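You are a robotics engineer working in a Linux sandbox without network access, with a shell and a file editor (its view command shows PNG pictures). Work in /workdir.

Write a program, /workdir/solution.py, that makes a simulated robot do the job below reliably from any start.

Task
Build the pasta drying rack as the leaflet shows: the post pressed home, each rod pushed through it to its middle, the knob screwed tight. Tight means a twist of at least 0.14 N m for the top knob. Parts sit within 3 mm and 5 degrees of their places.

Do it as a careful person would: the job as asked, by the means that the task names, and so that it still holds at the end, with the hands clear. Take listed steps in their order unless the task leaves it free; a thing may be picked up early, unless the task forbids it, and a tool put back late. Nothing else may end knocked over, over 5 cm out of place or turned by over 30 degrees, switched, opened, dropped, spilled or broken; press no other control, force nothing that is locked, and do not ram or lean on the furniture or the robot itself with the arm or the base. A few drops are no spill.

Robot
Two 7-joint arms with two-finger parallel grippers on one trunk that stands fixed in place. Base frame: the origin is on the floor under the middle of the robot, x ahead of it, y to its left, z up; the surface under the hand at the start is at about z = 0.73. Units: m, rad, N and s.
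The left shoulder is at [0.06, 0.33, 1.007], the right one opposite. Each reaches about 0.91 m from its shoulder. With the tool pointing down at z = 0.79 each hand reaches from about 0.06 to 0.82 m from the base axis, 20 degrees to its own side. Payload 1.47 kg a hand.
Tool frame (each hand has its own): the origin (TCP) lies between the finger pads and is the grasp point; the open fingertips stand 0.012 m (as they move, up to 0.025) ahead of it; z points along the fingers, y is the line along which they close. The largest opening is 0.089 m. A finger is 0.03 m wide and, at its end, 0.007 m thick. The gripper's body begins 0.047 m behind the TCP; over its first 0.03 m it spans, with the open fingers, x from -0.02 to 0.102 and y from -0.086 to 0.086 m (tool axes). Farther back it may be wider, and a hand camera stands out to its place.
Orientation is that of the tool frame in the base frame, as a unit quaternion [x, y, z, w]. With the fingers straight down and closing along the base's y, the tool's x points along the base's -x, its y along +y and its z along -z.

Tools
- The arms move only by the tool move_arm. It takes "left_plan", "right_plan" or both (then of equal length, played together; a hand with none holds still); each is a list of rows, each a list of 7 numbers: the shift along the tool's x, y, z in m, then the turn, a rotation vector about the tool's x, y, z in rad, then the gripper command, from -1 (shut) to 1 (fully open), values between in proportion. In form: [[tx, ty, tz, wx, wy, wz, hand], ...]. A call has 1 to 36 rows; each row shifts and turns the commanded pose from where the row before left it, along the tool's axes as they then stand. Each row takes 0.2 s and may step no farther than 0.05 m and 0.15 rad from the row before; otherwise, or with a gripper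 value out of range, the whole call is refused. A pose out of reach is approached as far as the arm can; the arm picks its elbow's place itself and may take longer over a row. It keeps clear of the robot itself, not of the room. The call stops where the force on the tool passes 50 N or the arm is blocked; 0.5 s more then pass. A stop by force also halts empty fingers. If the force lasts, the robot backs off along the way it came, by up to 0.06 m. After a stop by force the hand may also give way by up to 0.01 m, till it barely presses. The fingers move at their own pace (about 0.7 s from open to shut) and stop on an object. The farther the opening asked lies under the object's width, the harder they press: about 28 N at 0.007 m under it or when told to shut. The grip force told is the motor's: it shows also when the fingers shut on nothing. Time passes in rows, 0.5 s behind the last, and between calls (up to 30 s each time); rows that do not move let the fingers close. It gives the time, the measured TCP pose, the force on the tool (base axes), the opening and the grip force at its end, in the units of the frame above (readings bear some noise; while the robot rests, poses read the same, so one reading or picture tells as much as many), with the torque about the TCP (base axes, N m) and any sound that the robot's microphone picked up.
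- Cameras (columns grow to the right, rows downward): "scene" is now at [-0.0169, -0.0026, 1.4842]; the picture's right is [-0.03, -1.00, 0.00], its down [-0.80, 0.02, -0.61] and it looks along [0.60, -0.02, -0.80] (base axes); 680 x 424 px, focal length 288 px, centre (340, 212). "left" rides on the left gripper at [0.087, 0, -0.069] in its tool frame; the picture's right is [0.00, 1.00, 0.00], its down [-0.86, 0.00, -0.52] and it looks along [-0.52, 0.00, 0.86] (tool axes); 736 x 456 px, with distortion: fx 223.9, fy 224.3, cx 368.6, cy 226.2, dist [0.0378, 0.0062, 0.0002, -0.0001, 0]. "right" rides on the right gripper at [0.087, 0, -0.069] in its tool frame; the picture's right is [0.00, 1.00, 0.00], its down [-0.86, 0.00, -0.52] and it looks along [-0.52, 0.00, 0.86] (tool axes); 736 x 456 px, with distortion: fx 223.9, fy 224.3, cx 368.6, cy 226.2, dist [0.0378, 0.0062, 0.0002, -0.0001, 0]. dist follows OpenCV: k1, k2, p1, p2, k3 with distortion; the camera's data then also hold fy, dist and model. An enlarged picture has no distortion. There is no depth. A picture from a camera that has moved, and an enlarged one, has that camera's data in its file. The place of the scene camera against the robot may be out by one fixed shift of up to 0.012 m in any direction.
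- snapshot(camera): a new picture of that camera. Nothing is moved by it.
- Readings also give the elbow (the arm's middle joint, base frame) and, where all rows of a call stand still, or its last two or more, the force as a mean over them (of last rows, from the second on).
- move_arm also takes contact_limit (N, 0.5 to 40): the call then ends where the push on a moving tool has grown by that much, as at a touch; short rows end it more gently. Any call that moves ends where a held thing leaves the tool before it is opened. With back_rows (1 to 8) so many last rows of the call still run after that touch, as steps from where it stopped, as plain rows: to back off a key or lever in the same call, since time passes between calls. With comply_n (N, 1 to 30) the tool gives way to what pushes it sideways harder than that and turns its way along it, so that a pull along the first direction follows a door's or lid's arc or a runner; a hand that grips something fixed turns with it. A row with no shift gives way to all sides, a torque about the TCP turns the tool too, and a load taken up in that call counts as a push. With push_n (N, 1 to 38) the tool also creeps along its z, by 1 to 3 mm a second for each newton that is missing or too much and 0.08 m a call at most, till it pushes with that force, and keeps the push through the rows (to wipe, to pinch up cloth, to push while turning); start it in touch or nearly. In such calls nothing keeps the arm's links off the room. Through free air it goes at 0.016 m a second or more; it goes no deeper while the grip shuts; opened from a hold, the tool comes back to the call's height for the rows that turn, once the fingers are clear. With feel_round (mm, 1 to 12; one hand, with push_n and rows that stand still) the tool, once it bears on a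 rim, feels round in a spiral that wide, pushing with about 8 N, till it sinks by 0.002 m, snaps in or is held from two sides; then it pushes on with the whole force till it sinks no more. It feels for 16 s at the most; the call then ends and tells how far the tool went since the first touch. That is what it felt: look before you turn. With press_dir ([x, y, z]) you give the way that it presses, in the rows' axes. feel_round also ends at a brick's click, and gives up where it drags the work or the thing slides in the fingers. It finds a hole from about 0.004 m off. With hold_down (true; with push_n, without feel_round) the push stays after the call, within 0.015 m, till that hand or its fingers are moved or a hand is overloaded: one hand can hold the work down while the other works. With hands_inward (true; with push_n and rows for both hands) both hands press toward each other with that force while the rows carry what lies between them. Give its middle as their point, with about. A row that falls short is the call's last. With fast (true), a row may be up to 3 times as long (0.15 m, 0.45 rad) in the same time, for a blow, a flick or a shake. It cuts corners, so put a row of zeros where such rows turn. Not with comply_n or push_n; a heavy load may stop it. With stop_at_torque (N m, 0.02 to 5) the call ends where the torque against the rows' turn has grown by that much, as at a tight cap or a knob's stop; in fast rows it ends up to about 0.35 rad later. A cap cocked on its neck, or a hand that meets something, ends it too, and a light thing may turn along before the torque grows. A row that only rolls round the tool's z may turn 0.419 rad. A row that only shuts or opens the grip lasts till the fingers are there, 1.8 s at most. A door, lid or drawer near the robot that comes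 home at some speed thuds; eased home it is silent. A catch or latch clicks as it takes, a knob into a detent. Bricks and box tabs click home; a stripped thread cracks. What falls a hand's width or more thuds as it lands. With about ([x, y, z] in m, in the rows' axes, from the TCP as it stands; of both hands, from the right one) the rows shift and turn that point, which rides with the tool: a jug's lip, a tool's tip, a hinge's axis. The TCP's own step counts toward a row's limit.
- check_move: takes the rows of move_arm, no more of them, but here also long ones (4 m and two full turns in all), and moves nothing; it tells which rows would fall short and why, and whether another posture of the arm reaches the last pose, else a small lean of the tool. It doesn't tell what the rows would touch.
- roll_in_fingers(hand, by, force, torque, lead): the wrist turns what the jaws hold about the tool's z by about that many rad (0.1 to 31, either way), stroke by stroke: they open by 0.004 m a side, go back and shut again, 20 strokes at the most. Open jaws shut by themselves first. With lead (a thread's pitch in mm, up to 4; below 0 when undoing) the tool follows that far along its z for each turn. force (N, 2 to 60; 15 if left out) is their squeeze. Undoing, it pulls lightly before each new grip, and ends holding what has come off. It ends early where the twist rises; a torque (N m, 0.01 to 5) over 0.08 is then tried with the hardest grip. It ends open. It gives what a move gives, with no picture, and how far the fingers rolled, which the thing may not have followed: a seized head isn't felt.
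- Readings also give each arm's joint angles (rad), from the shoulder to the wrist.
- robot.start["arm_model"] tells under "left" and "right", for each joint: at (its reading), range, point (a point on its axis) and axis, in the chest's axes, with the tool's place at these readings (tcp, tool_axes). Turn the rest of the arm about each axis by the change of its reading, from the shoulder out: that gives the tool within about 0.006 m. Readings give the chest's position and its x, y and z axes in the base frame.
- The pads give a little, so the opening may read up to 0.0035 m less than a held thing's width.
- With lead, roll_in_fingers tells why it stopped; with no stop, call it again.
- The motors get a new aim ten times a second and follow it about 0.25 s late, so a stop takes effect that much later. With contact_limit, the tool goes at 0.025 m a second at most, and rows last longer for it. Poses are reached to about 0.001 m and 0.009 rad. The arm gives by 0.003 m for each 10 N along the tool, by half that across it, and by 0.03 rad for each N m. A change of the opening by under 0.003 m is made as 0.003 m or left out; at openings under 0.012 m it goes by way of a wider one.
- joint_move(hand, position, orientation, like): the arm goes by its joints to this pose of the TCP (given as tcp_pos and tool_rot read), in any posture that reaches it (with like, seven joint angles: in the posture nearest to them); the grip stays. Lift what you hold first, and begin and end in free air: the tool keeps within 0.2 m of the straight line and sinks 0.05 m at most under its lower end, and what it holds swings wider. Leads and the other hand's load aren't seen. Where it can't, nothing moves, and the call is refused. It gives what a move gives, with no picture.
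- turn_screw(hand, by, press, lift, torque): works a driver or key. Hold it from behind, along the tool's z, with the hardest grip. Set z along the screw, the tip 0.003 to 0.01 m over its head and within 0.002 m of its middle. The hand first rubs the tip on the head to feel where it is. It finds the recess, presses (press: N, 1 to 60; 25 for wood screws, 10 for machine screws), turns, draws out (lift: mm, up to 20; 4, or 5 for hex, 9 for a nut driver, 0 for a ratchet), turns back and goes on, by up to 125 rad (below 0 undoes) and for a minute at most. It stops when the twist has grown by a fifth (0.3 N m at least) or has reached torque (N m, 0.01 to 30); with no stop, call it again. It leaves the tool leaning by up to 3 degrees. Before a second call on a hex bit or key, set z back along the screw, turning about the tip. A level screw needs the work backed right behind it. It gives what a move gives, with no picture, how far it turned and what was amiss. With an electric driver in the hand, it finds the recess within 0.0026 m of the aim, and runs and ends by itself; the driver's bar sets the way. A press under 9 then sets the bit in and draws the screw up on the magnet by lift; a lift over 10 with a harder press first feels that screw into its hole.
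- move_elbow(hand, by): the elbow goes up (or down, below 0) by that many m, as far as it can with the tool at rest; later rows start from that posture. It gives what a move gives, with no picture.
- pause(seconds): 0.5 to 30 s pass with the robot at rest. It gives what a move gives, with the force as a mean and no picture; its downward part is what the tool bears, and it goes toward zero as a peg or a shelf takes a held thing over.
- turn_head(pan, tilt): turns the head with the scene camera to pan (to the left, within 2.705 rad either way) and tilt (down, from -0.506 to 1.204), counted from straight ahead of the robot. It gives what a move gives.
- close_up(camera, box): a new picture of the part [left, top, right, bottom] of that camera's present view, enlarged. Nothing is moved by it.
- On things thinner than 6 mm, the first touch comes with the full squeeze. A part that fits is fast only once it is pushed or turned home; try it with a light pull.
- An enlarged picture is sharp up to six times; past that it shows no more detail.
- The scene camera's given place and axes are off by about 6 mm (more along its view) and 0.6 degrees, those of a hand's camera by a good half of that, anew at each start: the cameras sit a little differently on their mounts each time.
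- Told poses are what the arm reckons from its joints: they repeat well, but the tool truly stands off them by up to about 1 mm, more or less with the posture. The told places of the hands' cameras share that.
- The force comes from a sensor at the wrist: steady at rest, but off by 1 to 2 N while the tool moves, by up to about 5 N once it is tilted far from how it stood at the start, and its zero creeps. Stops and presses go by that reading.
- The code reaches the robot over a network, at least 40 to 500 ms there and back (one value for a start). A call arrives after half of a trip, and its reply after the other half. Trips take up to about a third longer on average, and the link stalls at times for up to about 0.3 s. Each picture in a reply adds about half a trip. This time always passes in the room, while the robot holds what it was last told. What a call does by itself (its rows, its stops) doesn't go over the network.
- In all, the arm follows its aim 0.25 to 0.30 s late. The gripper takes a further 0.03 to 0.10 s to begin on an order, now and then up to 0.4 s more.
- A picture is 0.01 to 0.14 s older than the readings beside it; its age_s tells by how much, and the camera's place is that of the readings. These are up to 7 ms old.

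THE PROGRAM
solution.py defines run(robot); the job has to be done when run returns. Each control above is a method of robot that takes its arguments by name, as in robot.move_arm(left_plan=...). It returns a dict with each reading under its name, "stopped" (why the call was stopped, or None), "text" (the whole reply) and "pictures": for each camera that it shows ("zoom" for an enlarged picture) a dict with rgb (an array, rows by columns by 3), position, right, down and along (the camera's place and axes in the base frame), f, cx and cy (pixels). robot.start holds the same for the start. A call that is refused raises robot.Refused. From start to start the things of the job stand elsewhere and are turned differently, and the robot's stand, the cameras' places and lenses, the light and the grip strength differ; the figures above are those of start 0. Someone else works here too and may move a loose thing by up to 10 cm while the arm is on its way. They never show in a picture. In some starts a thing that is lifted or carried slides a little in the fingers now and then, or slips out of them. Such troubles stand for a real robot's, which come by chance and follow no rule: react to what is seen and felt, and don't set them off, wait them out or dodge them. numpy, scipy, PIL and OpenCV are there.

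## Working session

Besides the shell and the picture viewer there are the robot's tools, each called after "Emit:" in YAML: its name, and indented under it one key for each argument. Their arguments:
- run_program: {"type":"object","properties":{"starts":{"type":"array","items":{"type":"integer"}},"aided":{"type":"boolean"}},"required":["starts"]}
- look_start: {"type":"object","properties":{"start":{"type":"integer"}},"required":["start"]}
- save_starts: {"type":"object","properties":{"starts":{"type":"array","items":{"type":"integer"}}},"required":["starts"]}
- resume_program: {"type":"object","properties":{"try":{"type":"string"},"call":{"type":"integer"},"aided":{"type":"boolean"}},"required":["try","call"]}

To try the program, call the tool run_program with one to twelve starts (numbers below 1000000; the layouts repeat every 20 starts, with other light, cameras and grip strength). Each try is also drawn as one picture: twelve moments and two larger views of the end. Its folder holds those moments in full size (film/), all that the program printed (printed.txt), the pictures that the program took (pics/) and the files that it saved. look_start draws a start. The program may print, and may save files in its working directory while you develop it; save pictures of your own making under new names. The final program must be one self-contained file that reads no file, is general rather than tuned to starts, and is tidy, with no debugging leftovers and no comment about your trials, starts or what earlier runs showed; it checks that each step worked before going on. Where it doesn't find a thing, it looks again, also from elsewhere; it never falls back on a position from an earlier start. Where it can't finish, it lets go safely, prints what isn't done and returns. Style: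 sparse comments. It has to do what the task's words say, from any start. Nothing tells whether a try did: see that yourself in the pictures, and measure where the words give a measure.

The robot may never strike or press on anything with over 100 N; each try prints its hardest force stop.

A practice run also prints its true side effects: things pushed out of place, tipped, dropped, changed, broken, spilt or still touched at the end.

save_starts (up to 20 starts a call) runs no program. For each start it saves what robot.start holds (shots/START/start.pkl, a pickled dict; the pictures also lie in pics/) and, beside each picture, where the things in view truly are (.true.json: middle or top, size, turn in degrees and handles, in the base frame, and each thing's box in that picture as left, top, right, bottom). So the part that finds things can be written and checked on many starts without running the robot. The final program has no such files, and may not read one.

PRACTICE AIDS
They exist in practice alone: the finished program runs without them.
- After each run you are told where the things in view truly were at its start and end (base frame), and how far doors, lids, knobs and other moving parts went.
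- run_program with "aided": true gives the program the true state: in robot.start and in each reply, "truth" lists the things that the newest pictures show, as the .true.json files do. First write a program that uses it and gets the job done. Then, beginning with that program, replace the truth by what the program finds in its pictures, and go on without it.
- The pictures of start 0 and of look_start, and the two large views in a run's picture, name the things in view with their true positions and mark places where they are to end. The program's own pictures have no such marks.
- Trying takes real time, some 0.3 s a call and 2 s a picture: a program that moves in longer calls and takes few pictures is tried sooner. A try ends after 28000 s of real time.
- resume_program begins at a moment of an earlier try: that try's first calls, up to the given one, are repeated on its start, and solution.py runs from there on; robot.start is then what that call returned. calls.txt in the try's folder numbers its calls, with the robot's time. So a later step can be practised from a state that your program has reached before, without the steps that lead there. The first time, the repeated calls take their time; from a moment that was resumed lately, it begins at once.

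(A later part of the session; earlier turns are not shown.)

Emit:
run_program:
  starts: [179,180,184,187,196,168,169,170,171,181,182,183]

```text
start 179: the program ran to its end; ended at 1604 s after 760 calls; force stops 0; side effects: none; picture: runs/038_start179/film.png
truly, at the start (base frame, m): lower rack foot middle [0.616, -0.032, 0.745], turned 97.0 degrees; notched cross foot middle [0.643, -0.417, 0.751], turned -130.0 degrees; drying rod middle [0.59, 0.414, 0.754], turned 0.0 degrees; drying rod middle [0.59, 0.384, 0.754], turned 0.0 degrees; drying rod middle [0.59, 0.354, 0.754], turned 0.0 degrees; drying rod middle [0.59, 0.324, 0.754], turned 0.0 degrees; drying rod middle [0.59, 0.294, 0.754], turned 0.0 degrees; drying rod middle [0.59, 0.264, 0.754], turned 0.0 degrees; drying rod middle [0.59, 0.236, 0.754], turned 0.0 degrees; drying rod middle [0.59, 0.204, 0.754], turned 0.0 degrees; drying rod middle [0.59, 0.174, 0.754], turned 0.0 degrees; drilled post middle [0.608, -0.257, 0.762], turned -90.0 degrees; top knob middle [0.426, -0.394, 0.75], turned -135.0 degrees; rod board middle [0.59, 0.295, 0.741], turned -90.0 degrees; post board middle [0.605, -0.295, 0.744], turned -90.0 degrees
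truly, at the end (base frame, m): lower rack foot middle [0.538, -0.015, 0.745], turned 11.0 degrees; notched cross foot middle [0.538, -0.015, 0.745], turned -169.0 degrees; drying rod middle [0.538, -0.016, 1.038], turned 92.0 degrees; drying rod middle [0.537, -0.016, 1.018], turned 69.0 degrees; drying rod middle [0.537, -0.016, 0.999], turned 50.0 degrees; drying rod middle [0.538, -0.015, 0.979], turned 31.0 degrees; drying rod middle [0.537, -0.015, 0.96], turned 10.0 degrees; drying rod middle [0.537, -0.015, 0.94], turned -9.0 degrees; drying rod middle [0.537, -0.015, 0.921], turned -30.0 degrees; drying rod middle [0.538, -0.016, 0.901], turned -49.0 degrees; drying rod middle [0.537, -0.015, 0.882], turned -70.0 degrees; drilled post middle [0.538, -0.015, 0.903], turned -169.0 degrees; top knob middle [0.538, -0.015, 1.076], turned -173.0 degrees; rod board middle [0.59, 0.295, 0.741], turned -90.0 degrees; post board middle [0.605, -0.295, 0.744], turned -90.0 degrees
the rack is built

start 180: the program ran to its end; ended at 1543 s after 834 calls; force stops 0; side effects: none; picture: runs/038_start180/film.png
truly, at the start (base frame, m): lower rack foot middle [0.62, -0.104, 0.745], turned -96.0 degrees; notched cross foot middle [0.637, -0.468, 0.751], turned 111.0 degrees; drying rod middle [0.59, 0.364, 0.754], turned 0.0 degrees; drying rod middle [0.59, 0.334, 0.754], turned 0.0 degrees; drying rod middle [0.59, 0.304, 0.754], turned 0.0 degrees; drying rod middle [0.59, 0.274, 0.754], turned 0.0 degrees; drying rod middle [0.59, 0.244, 0.754], turned 0.0 degrees; drying rod middle [0.59, 0.214, 0.754], turned 0.0 degrees; drying rod middle [0.59, 0.186, 0.754], turned 0.0 degrees; drying rod middle [0.59, 0.154, 0.754], turned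 0.0 degrees; drying rod middle [0.59, 0.124, 0.754], turned 0.0 degrees; drilled post middle [0.608, -0.307, 0.762], turned -90.0 degrees; top knob middle [0.426, -0.388, 0.75], turned 50.0 degrees; rod board middle [0.59, 0.245, 0.741], turned -90.0 degrees; post board middle [0.605, -0.345, 0.744], turned -90.0 degrees
truly, at the end (base frame, m): lower rack foot middle [0.567, -0.064, 0.745], turned 15.0 degrees; notched cross foot middle [0.567, -0.064, 0.745], turned 15.0 degrees; drying rod middle [0.567, -0.064, 1.038], turned 97.0 degrees; drying rod middle [0.567, -0.063, 1.018], turned 75.0 degrees; drying rod middle [0.567, -0.064, 0.999], turned 55.0 degrees; drying rod middle [0.567, -0.064, 0.979], turned 35.0 degrees; drying rod middle [0.568, -0.064, 0.96], turned 15.0 degrees; drying rod middle [0.568, -0.064, 0.94], turned -6.0 degrees; drying rod middle [0.567, -0.064, 0.921], turned -25.0 degrees; drying rod middle [0.567, -0.064, 0.901], turned -45.0 degrees; drying rod middle [0.567, -0.063, 0.882], turned -65.0 degrees; drilled post middle [0.567, -0.064, 0.903], turned -165.0 degrees; top knob middle [0.567, -0.064, 1.076], turned 8.0 degrees; post board middle [0.605, -0.345, 0.744], turned -90.0 degrees; rod board middle [0.59, 0.245, 0.741], turned -90.0 degrees
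lay the lower foot: the lower foot moved while it was looked at
the rack is built

start 184: the program ran to its end; ended at 1259 s after 718 calls; force stops 0; side effects: none; picture: runs/038_start184/film.png
truly, at the start (base frame, m): lower rack foot middle [0.623, -0.139, 0.745], turned -95.0 degrees; notched cross foot middle [0.702, -0.554, 0.752], turned 82.0 degrees; drying rod middle [0.59, 0.264, 0.754], turned 0.0 degrees; drying rod middle [0.59, 0.234, 0.754], turned 0.0 degrees; drying rod middle [0.59, 0.204, 0.754], turned 0.0 degrees; drying rod middle [0.59, 0.174, 0.754], turned 0.0 degrees; drying rod middle [0.59, 0.144, 0.754], turned 0.0 degrees; drying rod middle [0.59, 0.114, 0.754], turned 0.0 degrees; drying rod middle [0.59, 0.086, 0.754], turned 0.0 degrees; drying rod middle [0.59, 0.054, 0.754], turned 0.0 degrees; drying rod middle [0.59, 0.024, 0.754], turned 0.0 degrees; drilled post middle [0.608, -0.407, 0.762], turned -90.0 degrees; top knob middle [0.433, -0.576, 0.745], turned -77.0 degrees; rod board middle [0.59, 0.145, 0.741], turned -90.0 degrees
truly, at the end (base frame, m): lower rack foot middle [0.532, -0.162, 0.745], turned -166.0 degrees; notched cross foot middle [0.532, -0.162, 0.745], turned 14.0 degrees; drying rod middle [0.532, -0.162, 1.038], turned 96.0 degrees; drying rod middle [0.532, -0.163, 1.018], turned 74.0 degrees; drying rod middle [0.532, -0.162, 0.999], turned 54.0 degrees; drying rod middle [0.532, -0.162, 0.979], turned 35.0 degrees; drying rod middle [0.532, -0.162, 0.96], turned 15.0 degrees; drying rod middle [0.533, -0.162, 0.94], turned -5.0 degrees; drying rod middle [0.532, -0.162, 0.921], turned -25.0 degrees; drying rod middle [0.532, -0.161, 0.882], turned -65.0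 degrees; drying rod middle [0.532, -0.162, 0.901], turned -45.0 degrees; drilled post middle [0.532, -0.162, 0.903], turned -166.0 degrees; top knob middle [0.532, -0.162, 1.076], turned -76.0 degrees; post board middle [0.604, -0.446, 0.744], turned -90.0 degrees
fit the cross foot: the right hand fell short by 0.334 m (stopped in row 6 (right hand): the held thing left the tool; the commanded pose is now the measured one)
the rack is built

start 187: the program ran to its end; ended at 1235 s after 686 calls; force stops 0; side effects: none; picture: runs/038_start187/film.png
truly, at the start (base frame, m): lower rack foot middle [0.52, -0.096, 0.745], turned -89.0 degrees; notched cross foot middle [0.516, -0.421, 0.753], turned -90.0 degrees; drying rod middle [0.49, 0.364, 0.754], turned 0.0 degrees; drying rod middle [0.49, 0.334, 0.754], turned 0.0 degrees; drying rod middle [0.49, 0.304, 0.754], turned 0.0 degrees; drying rod middle [0.49, 0.274, 0.754], turned 0.0 degrees; drying rod middle [0.49, 0.244, 0.754], turned 0.0 degrees; drying rod middle [0.49, 0.214, 0.754], turned 0.0 degrees; drying rod middle [0.49, 0.186, 0.754], turned 0.0 degrees; drying rod middle [0.49, 0.154, 0.754], turned 0.0 degrees; drying rod middle [0.49, 0.124, 0.754], turned 0.0 degrees; drilled post middle [0.479, -0.328, 0.762], turned -90.0 degrees; top knob middle [0.349, -0.452, 0.753], turned -105.0 degrees; rod board middle [0.49, 0.245, 0.741], turned -90.0 degrees; post board middle [0.476, -0.366, 0.744], turned -90.0 degrees; pasta rack leaflet middle [0.854, -0.044, 0.863], turned -91.0 degrees
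truly, at the end (base frame, m): lower rack foot middle [0.472, -0.071, 0.745], turned -166.0 degrees; notched cross foot middle [0.472, -0.071, 0.745], turned -165.0 degrees; drying rod middle [0.472, -0.071, 1.038], turned 96.0 degrees; drying rod middle [0.472, -0.071, 1.018], turned 75.0 degrees; drying rod middle [0.472, -0.071, 0.999], turned 55.0 degrees; drying rod middle [0.472, -0.072, 0.979], turned 35.0 degrees; drying rod middle [0.472, -0.071, 0.96], turned 15.0 degrees; drying rod middle [0.472, -0.071, 0.94], turned -5.0 degrees; drying rod middle [0.472, -0.071, 0.921], turned -25.0 degrees; drying rod middle [0.472, -0.071, 0.901], turned -45.0 degrees; drying rod middle [0.472, -0.071, 0.882], turned -65.0 degrees; drilled post middle [0.472, -0.071, 0.903], turned -166.0 degrees; top knob middle [0.472, -0.071, 1.076], turned -118.0 degrees; post board middle [0.476, -0.366, 0.744], turned -90.0 degrees; rod board middle [0.49, 0.245, 0.741], turned -90.0 degrees
the rack is built

start 196: the program ran to its end; ended at 1407 s after 754 calls; force stops 0; side effects: none; picture: runs/038_start196/film.png
truly, at the start (base frame, m): lower rack foot middle [0.667, -0.165, 0.745], turned -95.0 degrees; notched cross foot middle [0.584, -0.5, 0.753], turned 107.0 degrees; drying rod middle [0.64, 0.264, 0.754], turned 0.0 degrees; drying rod middle [0.64, 0.234, 0.754], turned 0.0 degrees; drying rod middle [0.64, 0.204, 0.754], turned 0.0 degrees; drying rod middle [0.64, 0.174, 0.754], turned 0.0 degrees; drying rod middle [0.64, 0.144, 0.754], turned 0.0 degrees; drying rod middle [0.64, 0.114, 0.754], turned 0.0 degrees; drying rod middle [0.64, 0.086, 0.754], turned 0.0 degrees; drying rod middle [0.64, 0.054, 0.754], turned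 0.0 degrees; drying rod middle [0.64, 0.024, 0.754], turned 0.0 degrees; drilled post middle [0.658, -0.407, 0.762], turned -90.0 degrees; top knob middle [0.488, -0.353, 0.753], turned -12.0 degrees; rod board middle [0.64, 0.145, 0.741], turned -90.0 degrees
truly, at the end (base frame, m): lower rack foot middle [0.579, -0.163, 0.745], turned 13.0 degrees; notched cross foot middle [0.579, -0.163, 0.745], turned 13.0 degrees; drying rod middle [0.579, -0.164, 1.038], turned 95.0 degrees; drying rod middle [0.579, -0.164, 1.018], turned 74.0 degrees; drying rod middle [0.578, -0.164, 0.999], turned 54.0 degrees; drying rod middle [0.578, -0.164, 0.979], turned 34.0 degrees; drying rod middle [0.578, -0.164, 0.96], turned 14.0 degrees; drying rod middle [0.578, -0.163, 0.94], turned -6.0 degrees; drying rod middle [0.578, -0.163, 0.921], turned -26.0 degrees; drying rod middle [0.579, -0.164, 0.901], turned -46.0 degrees; drying rod middle [0.578, -0.162, 0.882], turned -65.0 degrees; drilled post middle [0.579, -0.163, 0.903], turned -167.0 degrees; top knob middle [0.579, -0.163, 1.076], turned -36.0 degrees; post board middle [0.655, -0.445, 0.744], turned -90.0 degrees
the rack is built

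start 168: the program ran to its end; ended at 1453 s after 709 calls; force stops 0; side effects: none; picture: runs/038_start168/film.png
truly, at the start (base frame, m): lower rack foot middle [0.637, -0.111, 0.745], turned -90.0 degrees; notched cross foot middle [0.489, -0.484, 0.751], turned 3.0 degrees; drying rod middle [0.59, 0.364, 0.754], turned 0.0 degrees; drying rod middle [0.59, 0.334, 0.754], turned 0.0 degrees; drying rod middle [0.59, 0.304, 0.754], turned 0.0 degrees; drying rod middle [0.59, 0.274, 0.754], turned 0.0 degrees; drying rod middle [0.59, 0.244, 0.754], turned 0.0 degrees; drying rod middle [0.59, 0.214, 0.754], turned 0.0 degrees; drying rod middle [0.59, 0.186, 0.754], turned 0.0 degrees; drying rod middle [0.59, 0.154, 0.754], turned 0.0 degrees; drying rod middle [0.59, 0.124, 0.754], turned 0.0 degrees; drilled post middle [0.597, -0.318, 0.762], turned -92.0 degrees; top knob middle [0.45, -0.255, 0.753], turned -104.0 degrees; post board middle [0.592, -0.356, 0.744], turned -92.0 degrees; rod board middle [0.59, 0.245, 0.741], turned -90.0 degrees
truly, at the end (base frame, m): lower rack foot middle [0.575, -0.059, 0.745], turned -165.0 degrees; notched cross foot middle [0.575, -0.059, 0.745], turned 15.0 degrees; drying rod middle [0.575, -0.059, 1.038], turned 97.0 degrees; drying rod middle [0.575, -0.059, 1.018], turned 76.0 degrees; drying rod middle [0.575, -0.058, 0.999], turned 56.0 degrees; drying rod middle [0.575, -0.059, 0.979], turned 36.0 degrees; drying rod middle [0.575, -0.059, 0.96], turned 16.0 degrees; drying rod middle [0.575, -0.059, 0.94], turned -4.0 degrees; drying rod middle [0.575, -0.059, 0.921], turned -24.0 degrees; drying rod middle [0.574, -0.058, 0.901], turned -44.0 degrees; drying rod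 middle [0.575, -0.059, 0.882], turned -64.0 degrees; drilled post middle [0.575, -0.059, 0.903], turned -165.0 degrees; top knob middle [0.575, -0.059, 1.076], turned -144.0 degrees; post board middle [0.592, -0.356, 0.744], turned -92.0 degrees; rod board middle [0.59, 0.244, 0.741], turned -90.0 degrees
the rack is built

start 169: the program ran to its end; ended at 1183 s after 691 calls; force stops 0; side effects: none; picture: runs/038_start169/film.png
truly, at the start (base frame, m): lower rack foot middle [0.52, -0.095, 0.745], turned -100.0 degrees; notched cross foot middle [0.548, -0.52, 0.75], turned -79.0 degrees; drying rod middle [0.49, 0.314, 0.754], turned 0.0 degrees; drying rod middle [0.49, 0.284, 0.754], turned 0.0 degrees; drying rod middle [0.49, 0.254, 0.754], turned 0.0 degrees; drying rod middle [0.49, 0.224, 0.754], turned 0.0 degrees; drying rod middle [0.49, 0.194, 0.754], turned 0.0 degrees; drying rod middle [0.49, 0.164, 0.754], turned 0.0 degrees; drying rod middle [0.49, 0.136, 0.754], turned 0.0 degrees; drying rod middle [0.49, 0.104, 0.754], turned 0.0 degrees; drying rod middle [0.49, 0.074, 0.754], turned 0.0 degrees; drilled post middle [0.508, -0.357, 0.762], turned -90.0 degrees; top knob middle [0.342, -0.514, 0.745], turned -16.0 degrees; rod board middle [0.49, 0.195, 0.741], turned -90.0 degrees; post board middle [0.505, -0.395, 0.744], turned -90.0 degrees
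truly, at the end (base frame, m): lower rack foot middle [0.442, -0.111, 0.745], turned 15.0 degrees; notched cross foot middle [0.442, -0.111, 0.745], turned -164.0 degrees; drying rod middle [0.442, -0.112, 1.038], turned 97.0 degrees; drying rod middle [0.442, -0.112, 1.018], turned 77.0 degrees; drying rod middle [0.442, -0.112, 0.999], turned 57.0 degrees; drying rod middle [0.442, -0.111, 0.979], turned 37.0 degrees; drying rod middle [0.441, -0.111, 0.96], turned 17.0 degrees; drying rod middle [0.442, -0.111, 0.94], turned -3.0 degrees; drying rod middle [0.442, -0.111, 0.921], turned -23.0 degrees; drying rod middle [0.442, -0.111, 0.901], turned -43.0 degrees; drying rod middle [0.442, -0.111, 0.882], turned -63.0 degrees; drilled post middle [0.442, -0.111, 0.903], turned -164.0 degrees; top knob middle [0.442, -0.111, 1.076], turned -6.0 degrees; post board middle [0.503, -0.397, 0.744], turned -89.0 degrees; rod board middle [0.49, 0.193, 0.741], turned -90.0 degrees
the rack is built

start 170: the program ran to its end; ended at 1193 s after 709 calls; force stops 0; side effects: none; picture: runs/038_start170/film.png
truly, at the start (base frame, m): lower rack foot middle [0.622, -0.063, 0.745], turned -86.0 degrees; notched cross foot middle [0.645, -0.4, 0.753], turned -90.0 degrees; drying rod middle [0.59, 0.364, 0.754], turned 0.0 degrees; drying rod middle [0.59, 0.334, 0.754], turned 0.0 degrees; drying rod middle [0.59, 0.304, 0.754], turned 0.0 degrees; drying rod middle [0.59, 0.274, 0.754], turned 0.0 degrees; drying rod middle [0.59, 0.244, 0.754], turned 0.0 degrees; drying rod middle [0.59, 0.214, 0.754], turned 0.0 degrees; drying rod middle [0.59, 0.186, 0.754], turned 0.0 degrees; drying rod middle [0.59, 0.154, 0.754], turned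 0.0 degrees; drying rod middle [0.59, 0.124, 0.754], turned 0.0 degrees; drilled post middle [0.608, -0.307, 0.762], turned -90.0 degrees; top knob middle [0.66, -0.479, 0.745], turned -152.0 degrees; rod board middle [0.59, 0.245, 0.741], turned -90.0 degrees; post board middle [0.605, -0.345, 0.744], turned -90.0 degrees
truly, at the end (base frame, m): lower rack foot middle [0.562, -0.044, 0.745], turned -167.0 degrees; notched cross foot middle [0.562, -0.044, 0.745], turned -167.0 degrees; drying rod middle [0.561, -0.043, 1.038], turned 95.0 degrees; drying rod middle [0.562, -0.044, 1.018], turned 73.0 degrees; drying rod middle [0.562, -0.044, 0.999], turned 53.0 degrees; drying rod middle [0.562, -0.044, 0.979], turned 33.0 degrees; drying rod middle [0.562, -0.044, 0.96], turned 13.0 degrees; drying rod middle [0.562, -0.044, 0.94], turned -7.0 degrees; drying rod middle [0.562, -0.044, 0.921], turned -27.0 degrees; drying rod middle [0.562, -0.045, 0.901], turned -47.0 degrees; drying rod middle [0.562, -0.045, 0.882], turned -66.0 degrees; drilled post middle [0.562, -0.044, 0.903], turned -166.0 degrees; top knob middle [0.562, -0.044, 1.076], turned -176.0 degrees; post board middle [0.605, -0.347, 0.744], turned -90.0 degrees; rod board middle [0.59, 0.244, 0.741], turned -90.0 degrees
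the rack is built

start 171: the program ran to its end; ended at 1166 s after 694 calls; force stops 0; side effects: none; picture: runs/038_start171/film.png
truly, at the start (base frame, m): lower rack foot middle [0.567, -0.08, 0.745], turned -87.0 degrees; notched cross foot middle [0.54, -0.473, 0.751], turned 158.0 degrees; drying rod middle [0.54, 0.364, 0.754], turned 0.0 degrees; drying rod middle [0.54, 0.334, 0.754], turned 0.0 degrees; drying rod middle [0.54, 0.304, 0.754], turned 0.0 degrees; drying rod middle [0.54, 0.274, 0.754], turned 0.0 degrees; drying rod middle [0.54, 0.244, 0.754], turned 0.0 degrees; drying rod middle [0.54, 0.214, 0.754], turned 0.0 degrees; drying rod middle [0.54, 0.186, 0.754], turned 0.0 degrees; drying rod middle [0.54, 0.154, 0.754], turned 0.0 degrees; drying rod middle [0.54, 0.124, 0.754], turned 0.0 degrees; drilled post middle [0.558, -0.307, 0.762], turned -90.0 degrees; top knob middle [0.375, -0.398, 0.75], turned -111.0 degrees; rod board middle [0.54, 0.245, 0.741], turned -90.0 degrees; post board middle [0.555, -0.345, 0.744], turned -90.0 degrees
truly, at the end (base frame, m): lower rack foot middle [0.493, -0.068, 0.745], turned -166.0 degrees; notched cross foot middle [0.493, -0.068, 0.745], turned 15.0 degrees; drying rod middle [0.493, -0.069, 1.038], turned 96.0 degrees; drying rod middle [0.493, -0.069, 1.018], turned 75.0 degrees; drying rod middle [0.493, -0.069, 0.999], turned 55.0 degrees; drying rod middle [0.492, -0.069, 0.979], turned 35.0 degrees; drying rod middle [0.493, -0.068, 0.96], turned 16.0 degrees; drying rod middle [0.493, -0.068, 0.94], turned -4.0 degrees; drying rod middle [0.492, -0.068, 0.921], turned -24.0 degrees; drying rod middle [0.493, -0.068, 0.901], turned -44.0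 degrees; drying rod middle [0.493, -0.068, 0.882], turned -64.0 degrees; drilled post middle [0.493, -0.068, 0.903], turned -165.0 degrees; top knob middle [0.493, -0.068, 1.076], turned -148.0 degrees; post board middle [0.555, -0.345, 0.744], turned -90.0 degrees; rod board middle [0.54, 0.244, 0.741], turned -90.0 degrees
the rack is built

start 181: the program ran to its end; ended at 1263 s after 687 calls; force stops 0; side effects: none; picture: runs/038_start181/film.png
truly, at the start (base frame, m): lower rack foot middle [0.477, 0.029, 0.745], turned -97.0 degrees; notched cross foot middle [0.507, -0.374, 0.751], turned -54.0 degrees; drying rod middle [0.44, 0.464, 0.754], turned 0.0 degrees; drying rod middle [0.44, 0.434, 0.754], turned 0.0 degrees; drying rod middle [0.44, 0.404, 0.754], turned 0.0 degrees; drying rod middle [0.44, 0.374, 0.754], turned 0.0 degrees; drying rod middle [0.44, 0.344, 0.754], turned 0.0 degrees; drying rod middle [0.44, 0.314, 0.754], turned 0.0 degrees; drying rod middle [0.44, 0.286, 0.754], turned 0.0 degrees; drying rod middle [0.44, 0.254, 0.754], turned 0.0 degrees; drying rod middle [0.44, 0.224, 0.754], turned 0.0 degrees; drilled post middle [0.458, -0.207, 0.762], turned -90.0 degrees; top knob middle [0.289, -0.147, 0.753], turned -89.0 degrees; pasta rack leaflet middle [0.77, 0.035, 0.863], turned -90.0 degrees; rod board middle [0.44, 0.345, 0.741], turned -90.0 degrees; post board middle [0.455, -0.245, 0.744], turned -90.0 degrees
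truly, at the end (base frame, m): lower rack foot middle [0.476, 0.034, 0.745], turned 13.0 degrees; notched cross foot middle [0.476, 0.034, 0.745], turned -166.0 degrees; drying rod middle [0.476, 0.034, 1.038], turned 95.0 degrees; drying rod middle [0.476, 0.034, 1.018], turned 72.0 degrees; drying rod middle [0.475, 0.033, 0.999], turned 52.0 degrees; drying rod middle [0.475, 0.033, 0.979], turned 32.0 degrees; drying rod middle [0.476, 0.034, 0.96], turned 13.0 degrees; drying rod middle [0.476, 0.034, 0.94], turned -8.0 degrees; drying rod middle [0.475, 0.034, 0.921], turned -28.0 degrees; drying rod middle [0.476, 0.034, 0.901], turned -48.0 degrees; drying rod middle [0.476, 0.033, 0.882], turned -68.0 degrees; drilled post middle [0.476, 0.034, 0.903], turned -167.0 degrees; top knob middle [0.476, 0.034, 1.076], turned -171.0 degrees; rod board middle [0.44, 0.344, 0.741], turned -90.0 degrees; post board middle [0.455, -0.245, 0.744], turned -90.0 degrees
the rack is built

start 182: the program ran to its end; ended at 1320 s after 721 calls; force stops 0; side effects: none; picture: runs/038_start182/film.png
truly, at the start (base frame, m): lower rack foot middle [0.663, -0.123, 0.745], turned -86.0 degrees; notched cross foot middle [0.614, -0.532, 0.751], turned -7.0 degrees; drying rod middle [0.64, 0.314, 0.754], turned 0.0 degrees; drying rod middle [0.64, 0.284, 0.754], turned 0.0 degrees; drying rod middle [0.64, 0.254, 0.754], turned 0.0 degrees; drying rod middle [0.64, 0.224, 0.754], turned 0.0 degrees; drying rod middle [0.64, 0.194, 0.754], turned 0.0 degrees; drying rod middle [0.64, 0.164, 0.754], turned 0.0 degrees; drying rod middle [0.64, 0.136, 0.754], turned 0.0 degrees; drying rod middle [0.64, 0.104, 0.754], turned 0.0 degrees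; drying rod middle [0.64, 0.074, 0.754], turned 0.0 degrees; drilled post middle [0.658, -0.357, 0.762], turned -90.0 degrees; top knob middle [0.489, -0.472, 0.753], turned 137.0 degrees; rod board middle [0.64, 0.195, 0.741], turned -90.0 degrees; post board middle [0.655, -0.395, 0.744], turned -90.0 degrees
truly, at the end (base frame, m): lower rack foot middle [0.627, -0.117, 0.745], turned -167.0 degrees; notched cross foot middle [0.627, -0.117, 0.745], turned 14.0 degrees; drying rod middle [0.627, -0.118, 1.038], turned 96.0 degrees; drying rod middle [0.627, -0.117, 1.018], turned 74.0 degrees; drying rod middle [0.626, -0.117, 0.999], turned 54.0 degrees; drying rod middle [0.627, -0.117, 0.979], turned 33.0 degrees; drying rod middle [0.627, -0.117, 0.96], turned 13.0 degrees; drying rod middle [0.627, -0.117, 0.94], turned -6.0 degrees; drying rod middle [0.627, -0.117, 0.921], turned -25.0 degrees; drying rod middle [0.627, -0.116, 0.901], turned -45.0 degrees; drying rod middle [0.627, -0.116, 0.882], turned -65.0 degrees; drilled post middle [0.627, -0.117, 0.903], turned -166.0 degrees; top knob middle [0.627, -0.117, 1.076], turned 118.0 degrees; post board middle [0.654, -0.395, 0.744], turned -90.0 degrees
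the rack is built

start 183: the program ran to its end; ended at 1159 s after 683 calls; force stops 0; side effects: none; picture: runs/038_start183/film.png
truly, at the start (base frame, m): lower rack foot middle [0.51, -0.071, 0.745], turned -92.0 degrees; notched cross foot middle [0.487, -0.474, 0.751], turned -166.0 degrees; drying rod middle [0.49, 0.364, 0.754], turned 0.0 degrees; drying rod middle [0.49, 0.334, 0.754], turned 0.0 degrees; drying rod middle [0.49, 0.304, 0.754], turned 0.0 degrees; drying rod middle [0.49, 0.274, 0.754], turned 0.0 degrees; drying rod middle [0.49, 0.244, 0.754], turned 0.0 degrees; drying rod middle [0.49, 0.214, 0.754], turned 0.0 degrees; drying rod middle [0.49, 0.186, 0.754], turned 0.0 degrees; drying rod middle [0.49, 0.154, 0.754], turned 0.0 degrees; drying rod middle [0.49, 0.124, 0.754], turned 0.0 degrees; drilled post middle [0.508, -0.307, 0.762], turned -90.0 degrees; top knob middle [0.402, -0.424, 0.753], turned -79.0 degrees; rod board middle [0.49, 0.245, 0.741], turned -90.0 degrees; post board middle [0.505, -0.345, 0.744], turned -90.0 degrees
truly, at the end (base frame, m): lower rack foot middle [0.487, -0.045, 0.745], turned -167.0 degrees; notched cross foot middle [0.487, -0.045, 0.745], turned -166.0 degrees; drying rod middle [0.487, -0.046, 1.038], turned 95.0 degrees; drying rod middle [0.487, -0.045, 1.018], turned 73.0 degrees; drying rod middle [0.487, -0.045, 0.999], turned 53.0 degrees; drying rod middle [0.486, -0.045, 0.979], turned 33.0 degrees; drying rod middle [0.487, -0.045, 0.96], turned 13.0 degrees; drying rod middle [0.488, -0.045, 0.94], turned -7.0 degrees; drying rod middle [0.487, -0.045, 0.921], turned -27.0 degrees; drying rod middle [0.487, -0.045, 0.901], turned -47.0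 degrees; drying rod middle [0.487, -0.045, 0.882], turned -66.0 degrees; drilled post middle [0.487, -0.045, 0.903], turned -167.0 degrees; top knob middle [0.487, -0.045, 1.076], turned -100.0 degrees; post board middle [0.505, -0.345, 0.744], turned -90.0 degrees; rod board middle [0.49, 0.245, 0.741], turned -90.0 degrees
the rack is built
```

View /workdir/runs/038_start184/film.png

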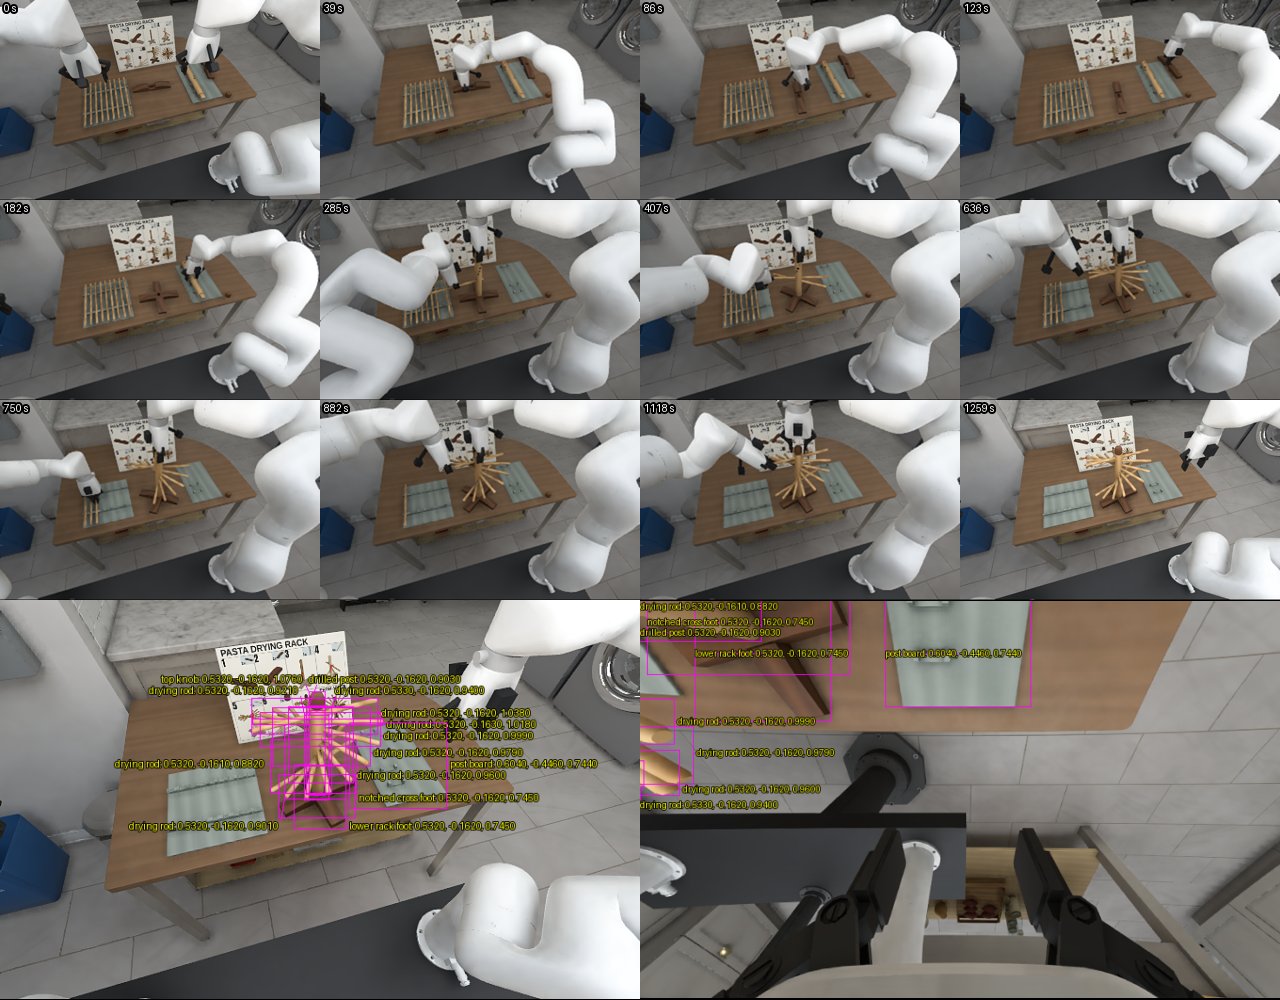

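```bash
cd /workdir && cmp solution.py final_candidate_1.py && ls runs/038_start184 && head -c 1500 runs/038_start184/calls.txt; echo; for d in runs/038_*; do echo "== $d"; grep -i -c "thud" $d/calls.txt; grep -i "snap\|click\|crack\|left the tool" $d/calls.txt | cut -c1-220 | head -5; tail -n 14 $d/calls.txt | grep -i "torque\|twist" | cut -c1-260; done
```

```text
calls.txt
film
film.png
pics
printed.txt
solution.py
1 0.2 s check_move
2 5.8 s move_arm
3 7.7 s joint_move
4 7.8 s check_move
5 13.6 s move_arm
6 15.0 s joint_move
7 15.1 s close_up
8 16.1 s close_up
9 17.0 s close_up
10 18.0 s close_up
11 18.2 s close_up
12 19.2 s close_up
13 20.2 s close_up
14 21.9 s check_move
15 25.3 s move_arm
16 25.5 s close_up
17 26.4 s close_up
18 27.2 s check_move
19 33.1 s move_arm
20 33.2 s close_up
21 36.8 s move_arm
22 39.1 s move_arm
23 39.2 s check_move
24 45.1 s move_arm
25 45.2 s close_up
26 47.2 s move_arm
27 50.0 s move_arm
28 51.3 s move_arm
29 52.4 s move_arm
30 52.5 s check_move
31 56.0 s move_arm
32 57.3 s joint_move
33 57.5 s check_move
34 62.5 s move_arm
35 62.6 s close_up
36 62.9 s check_move
37 64.7 s move_arm
38 64.9 s close_up
39 65.1 s check_move
40 68.4 s move_arm
41 68.5 s close_up
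42 68.8 s check_move
43 72.0 s move_arm
44 72.2 s close_up
45 72.4 s check_move
46 74.3 s move_arm
47 74.4 s close_up
48 74.6 s check_move
49 80.4 s move_arm
50 82.4 s joint_move
51 82.6 s check_move
52 86.4 s move_arm
53 86.6 s close_up
54 86.8 s check_move
55 88.7 s move_arm
56 88.8 s close_up
57 89.0 s check_move
58 92.7 s move_arm
59 92.8 s close_up
60 93.0 s check_move
61 96.3 s move_arm
62 96.4 s close_up
63 96.6 s check_move
64 98.5 s move_arm
65 98.6 s close_up
66 98.9 s check_move
67 102.7 s move_arm
68 104.3 s joint_move
69 104.4 s close_up
70 105.0 s close_up
71 105.9 s close_up
72 106.1 s close_up
73 107.0 s close_up
74 107.3 s check_move
75 109.8 s move_arm
76 109.9 s close_up
77 110.8 s 
== runs/038_start168
0
== runs/038_start169
0
== runs/038_start170
0
== runs/038_start171
0
== runs/038_start179
0
== runs/038_start180
0
== runs/038_start181
0
== runs/038_start182
0
== runs/038_start183
0
== runs/038_start184
0
== runs/038_start187
0
== runs/038_start196
0
```

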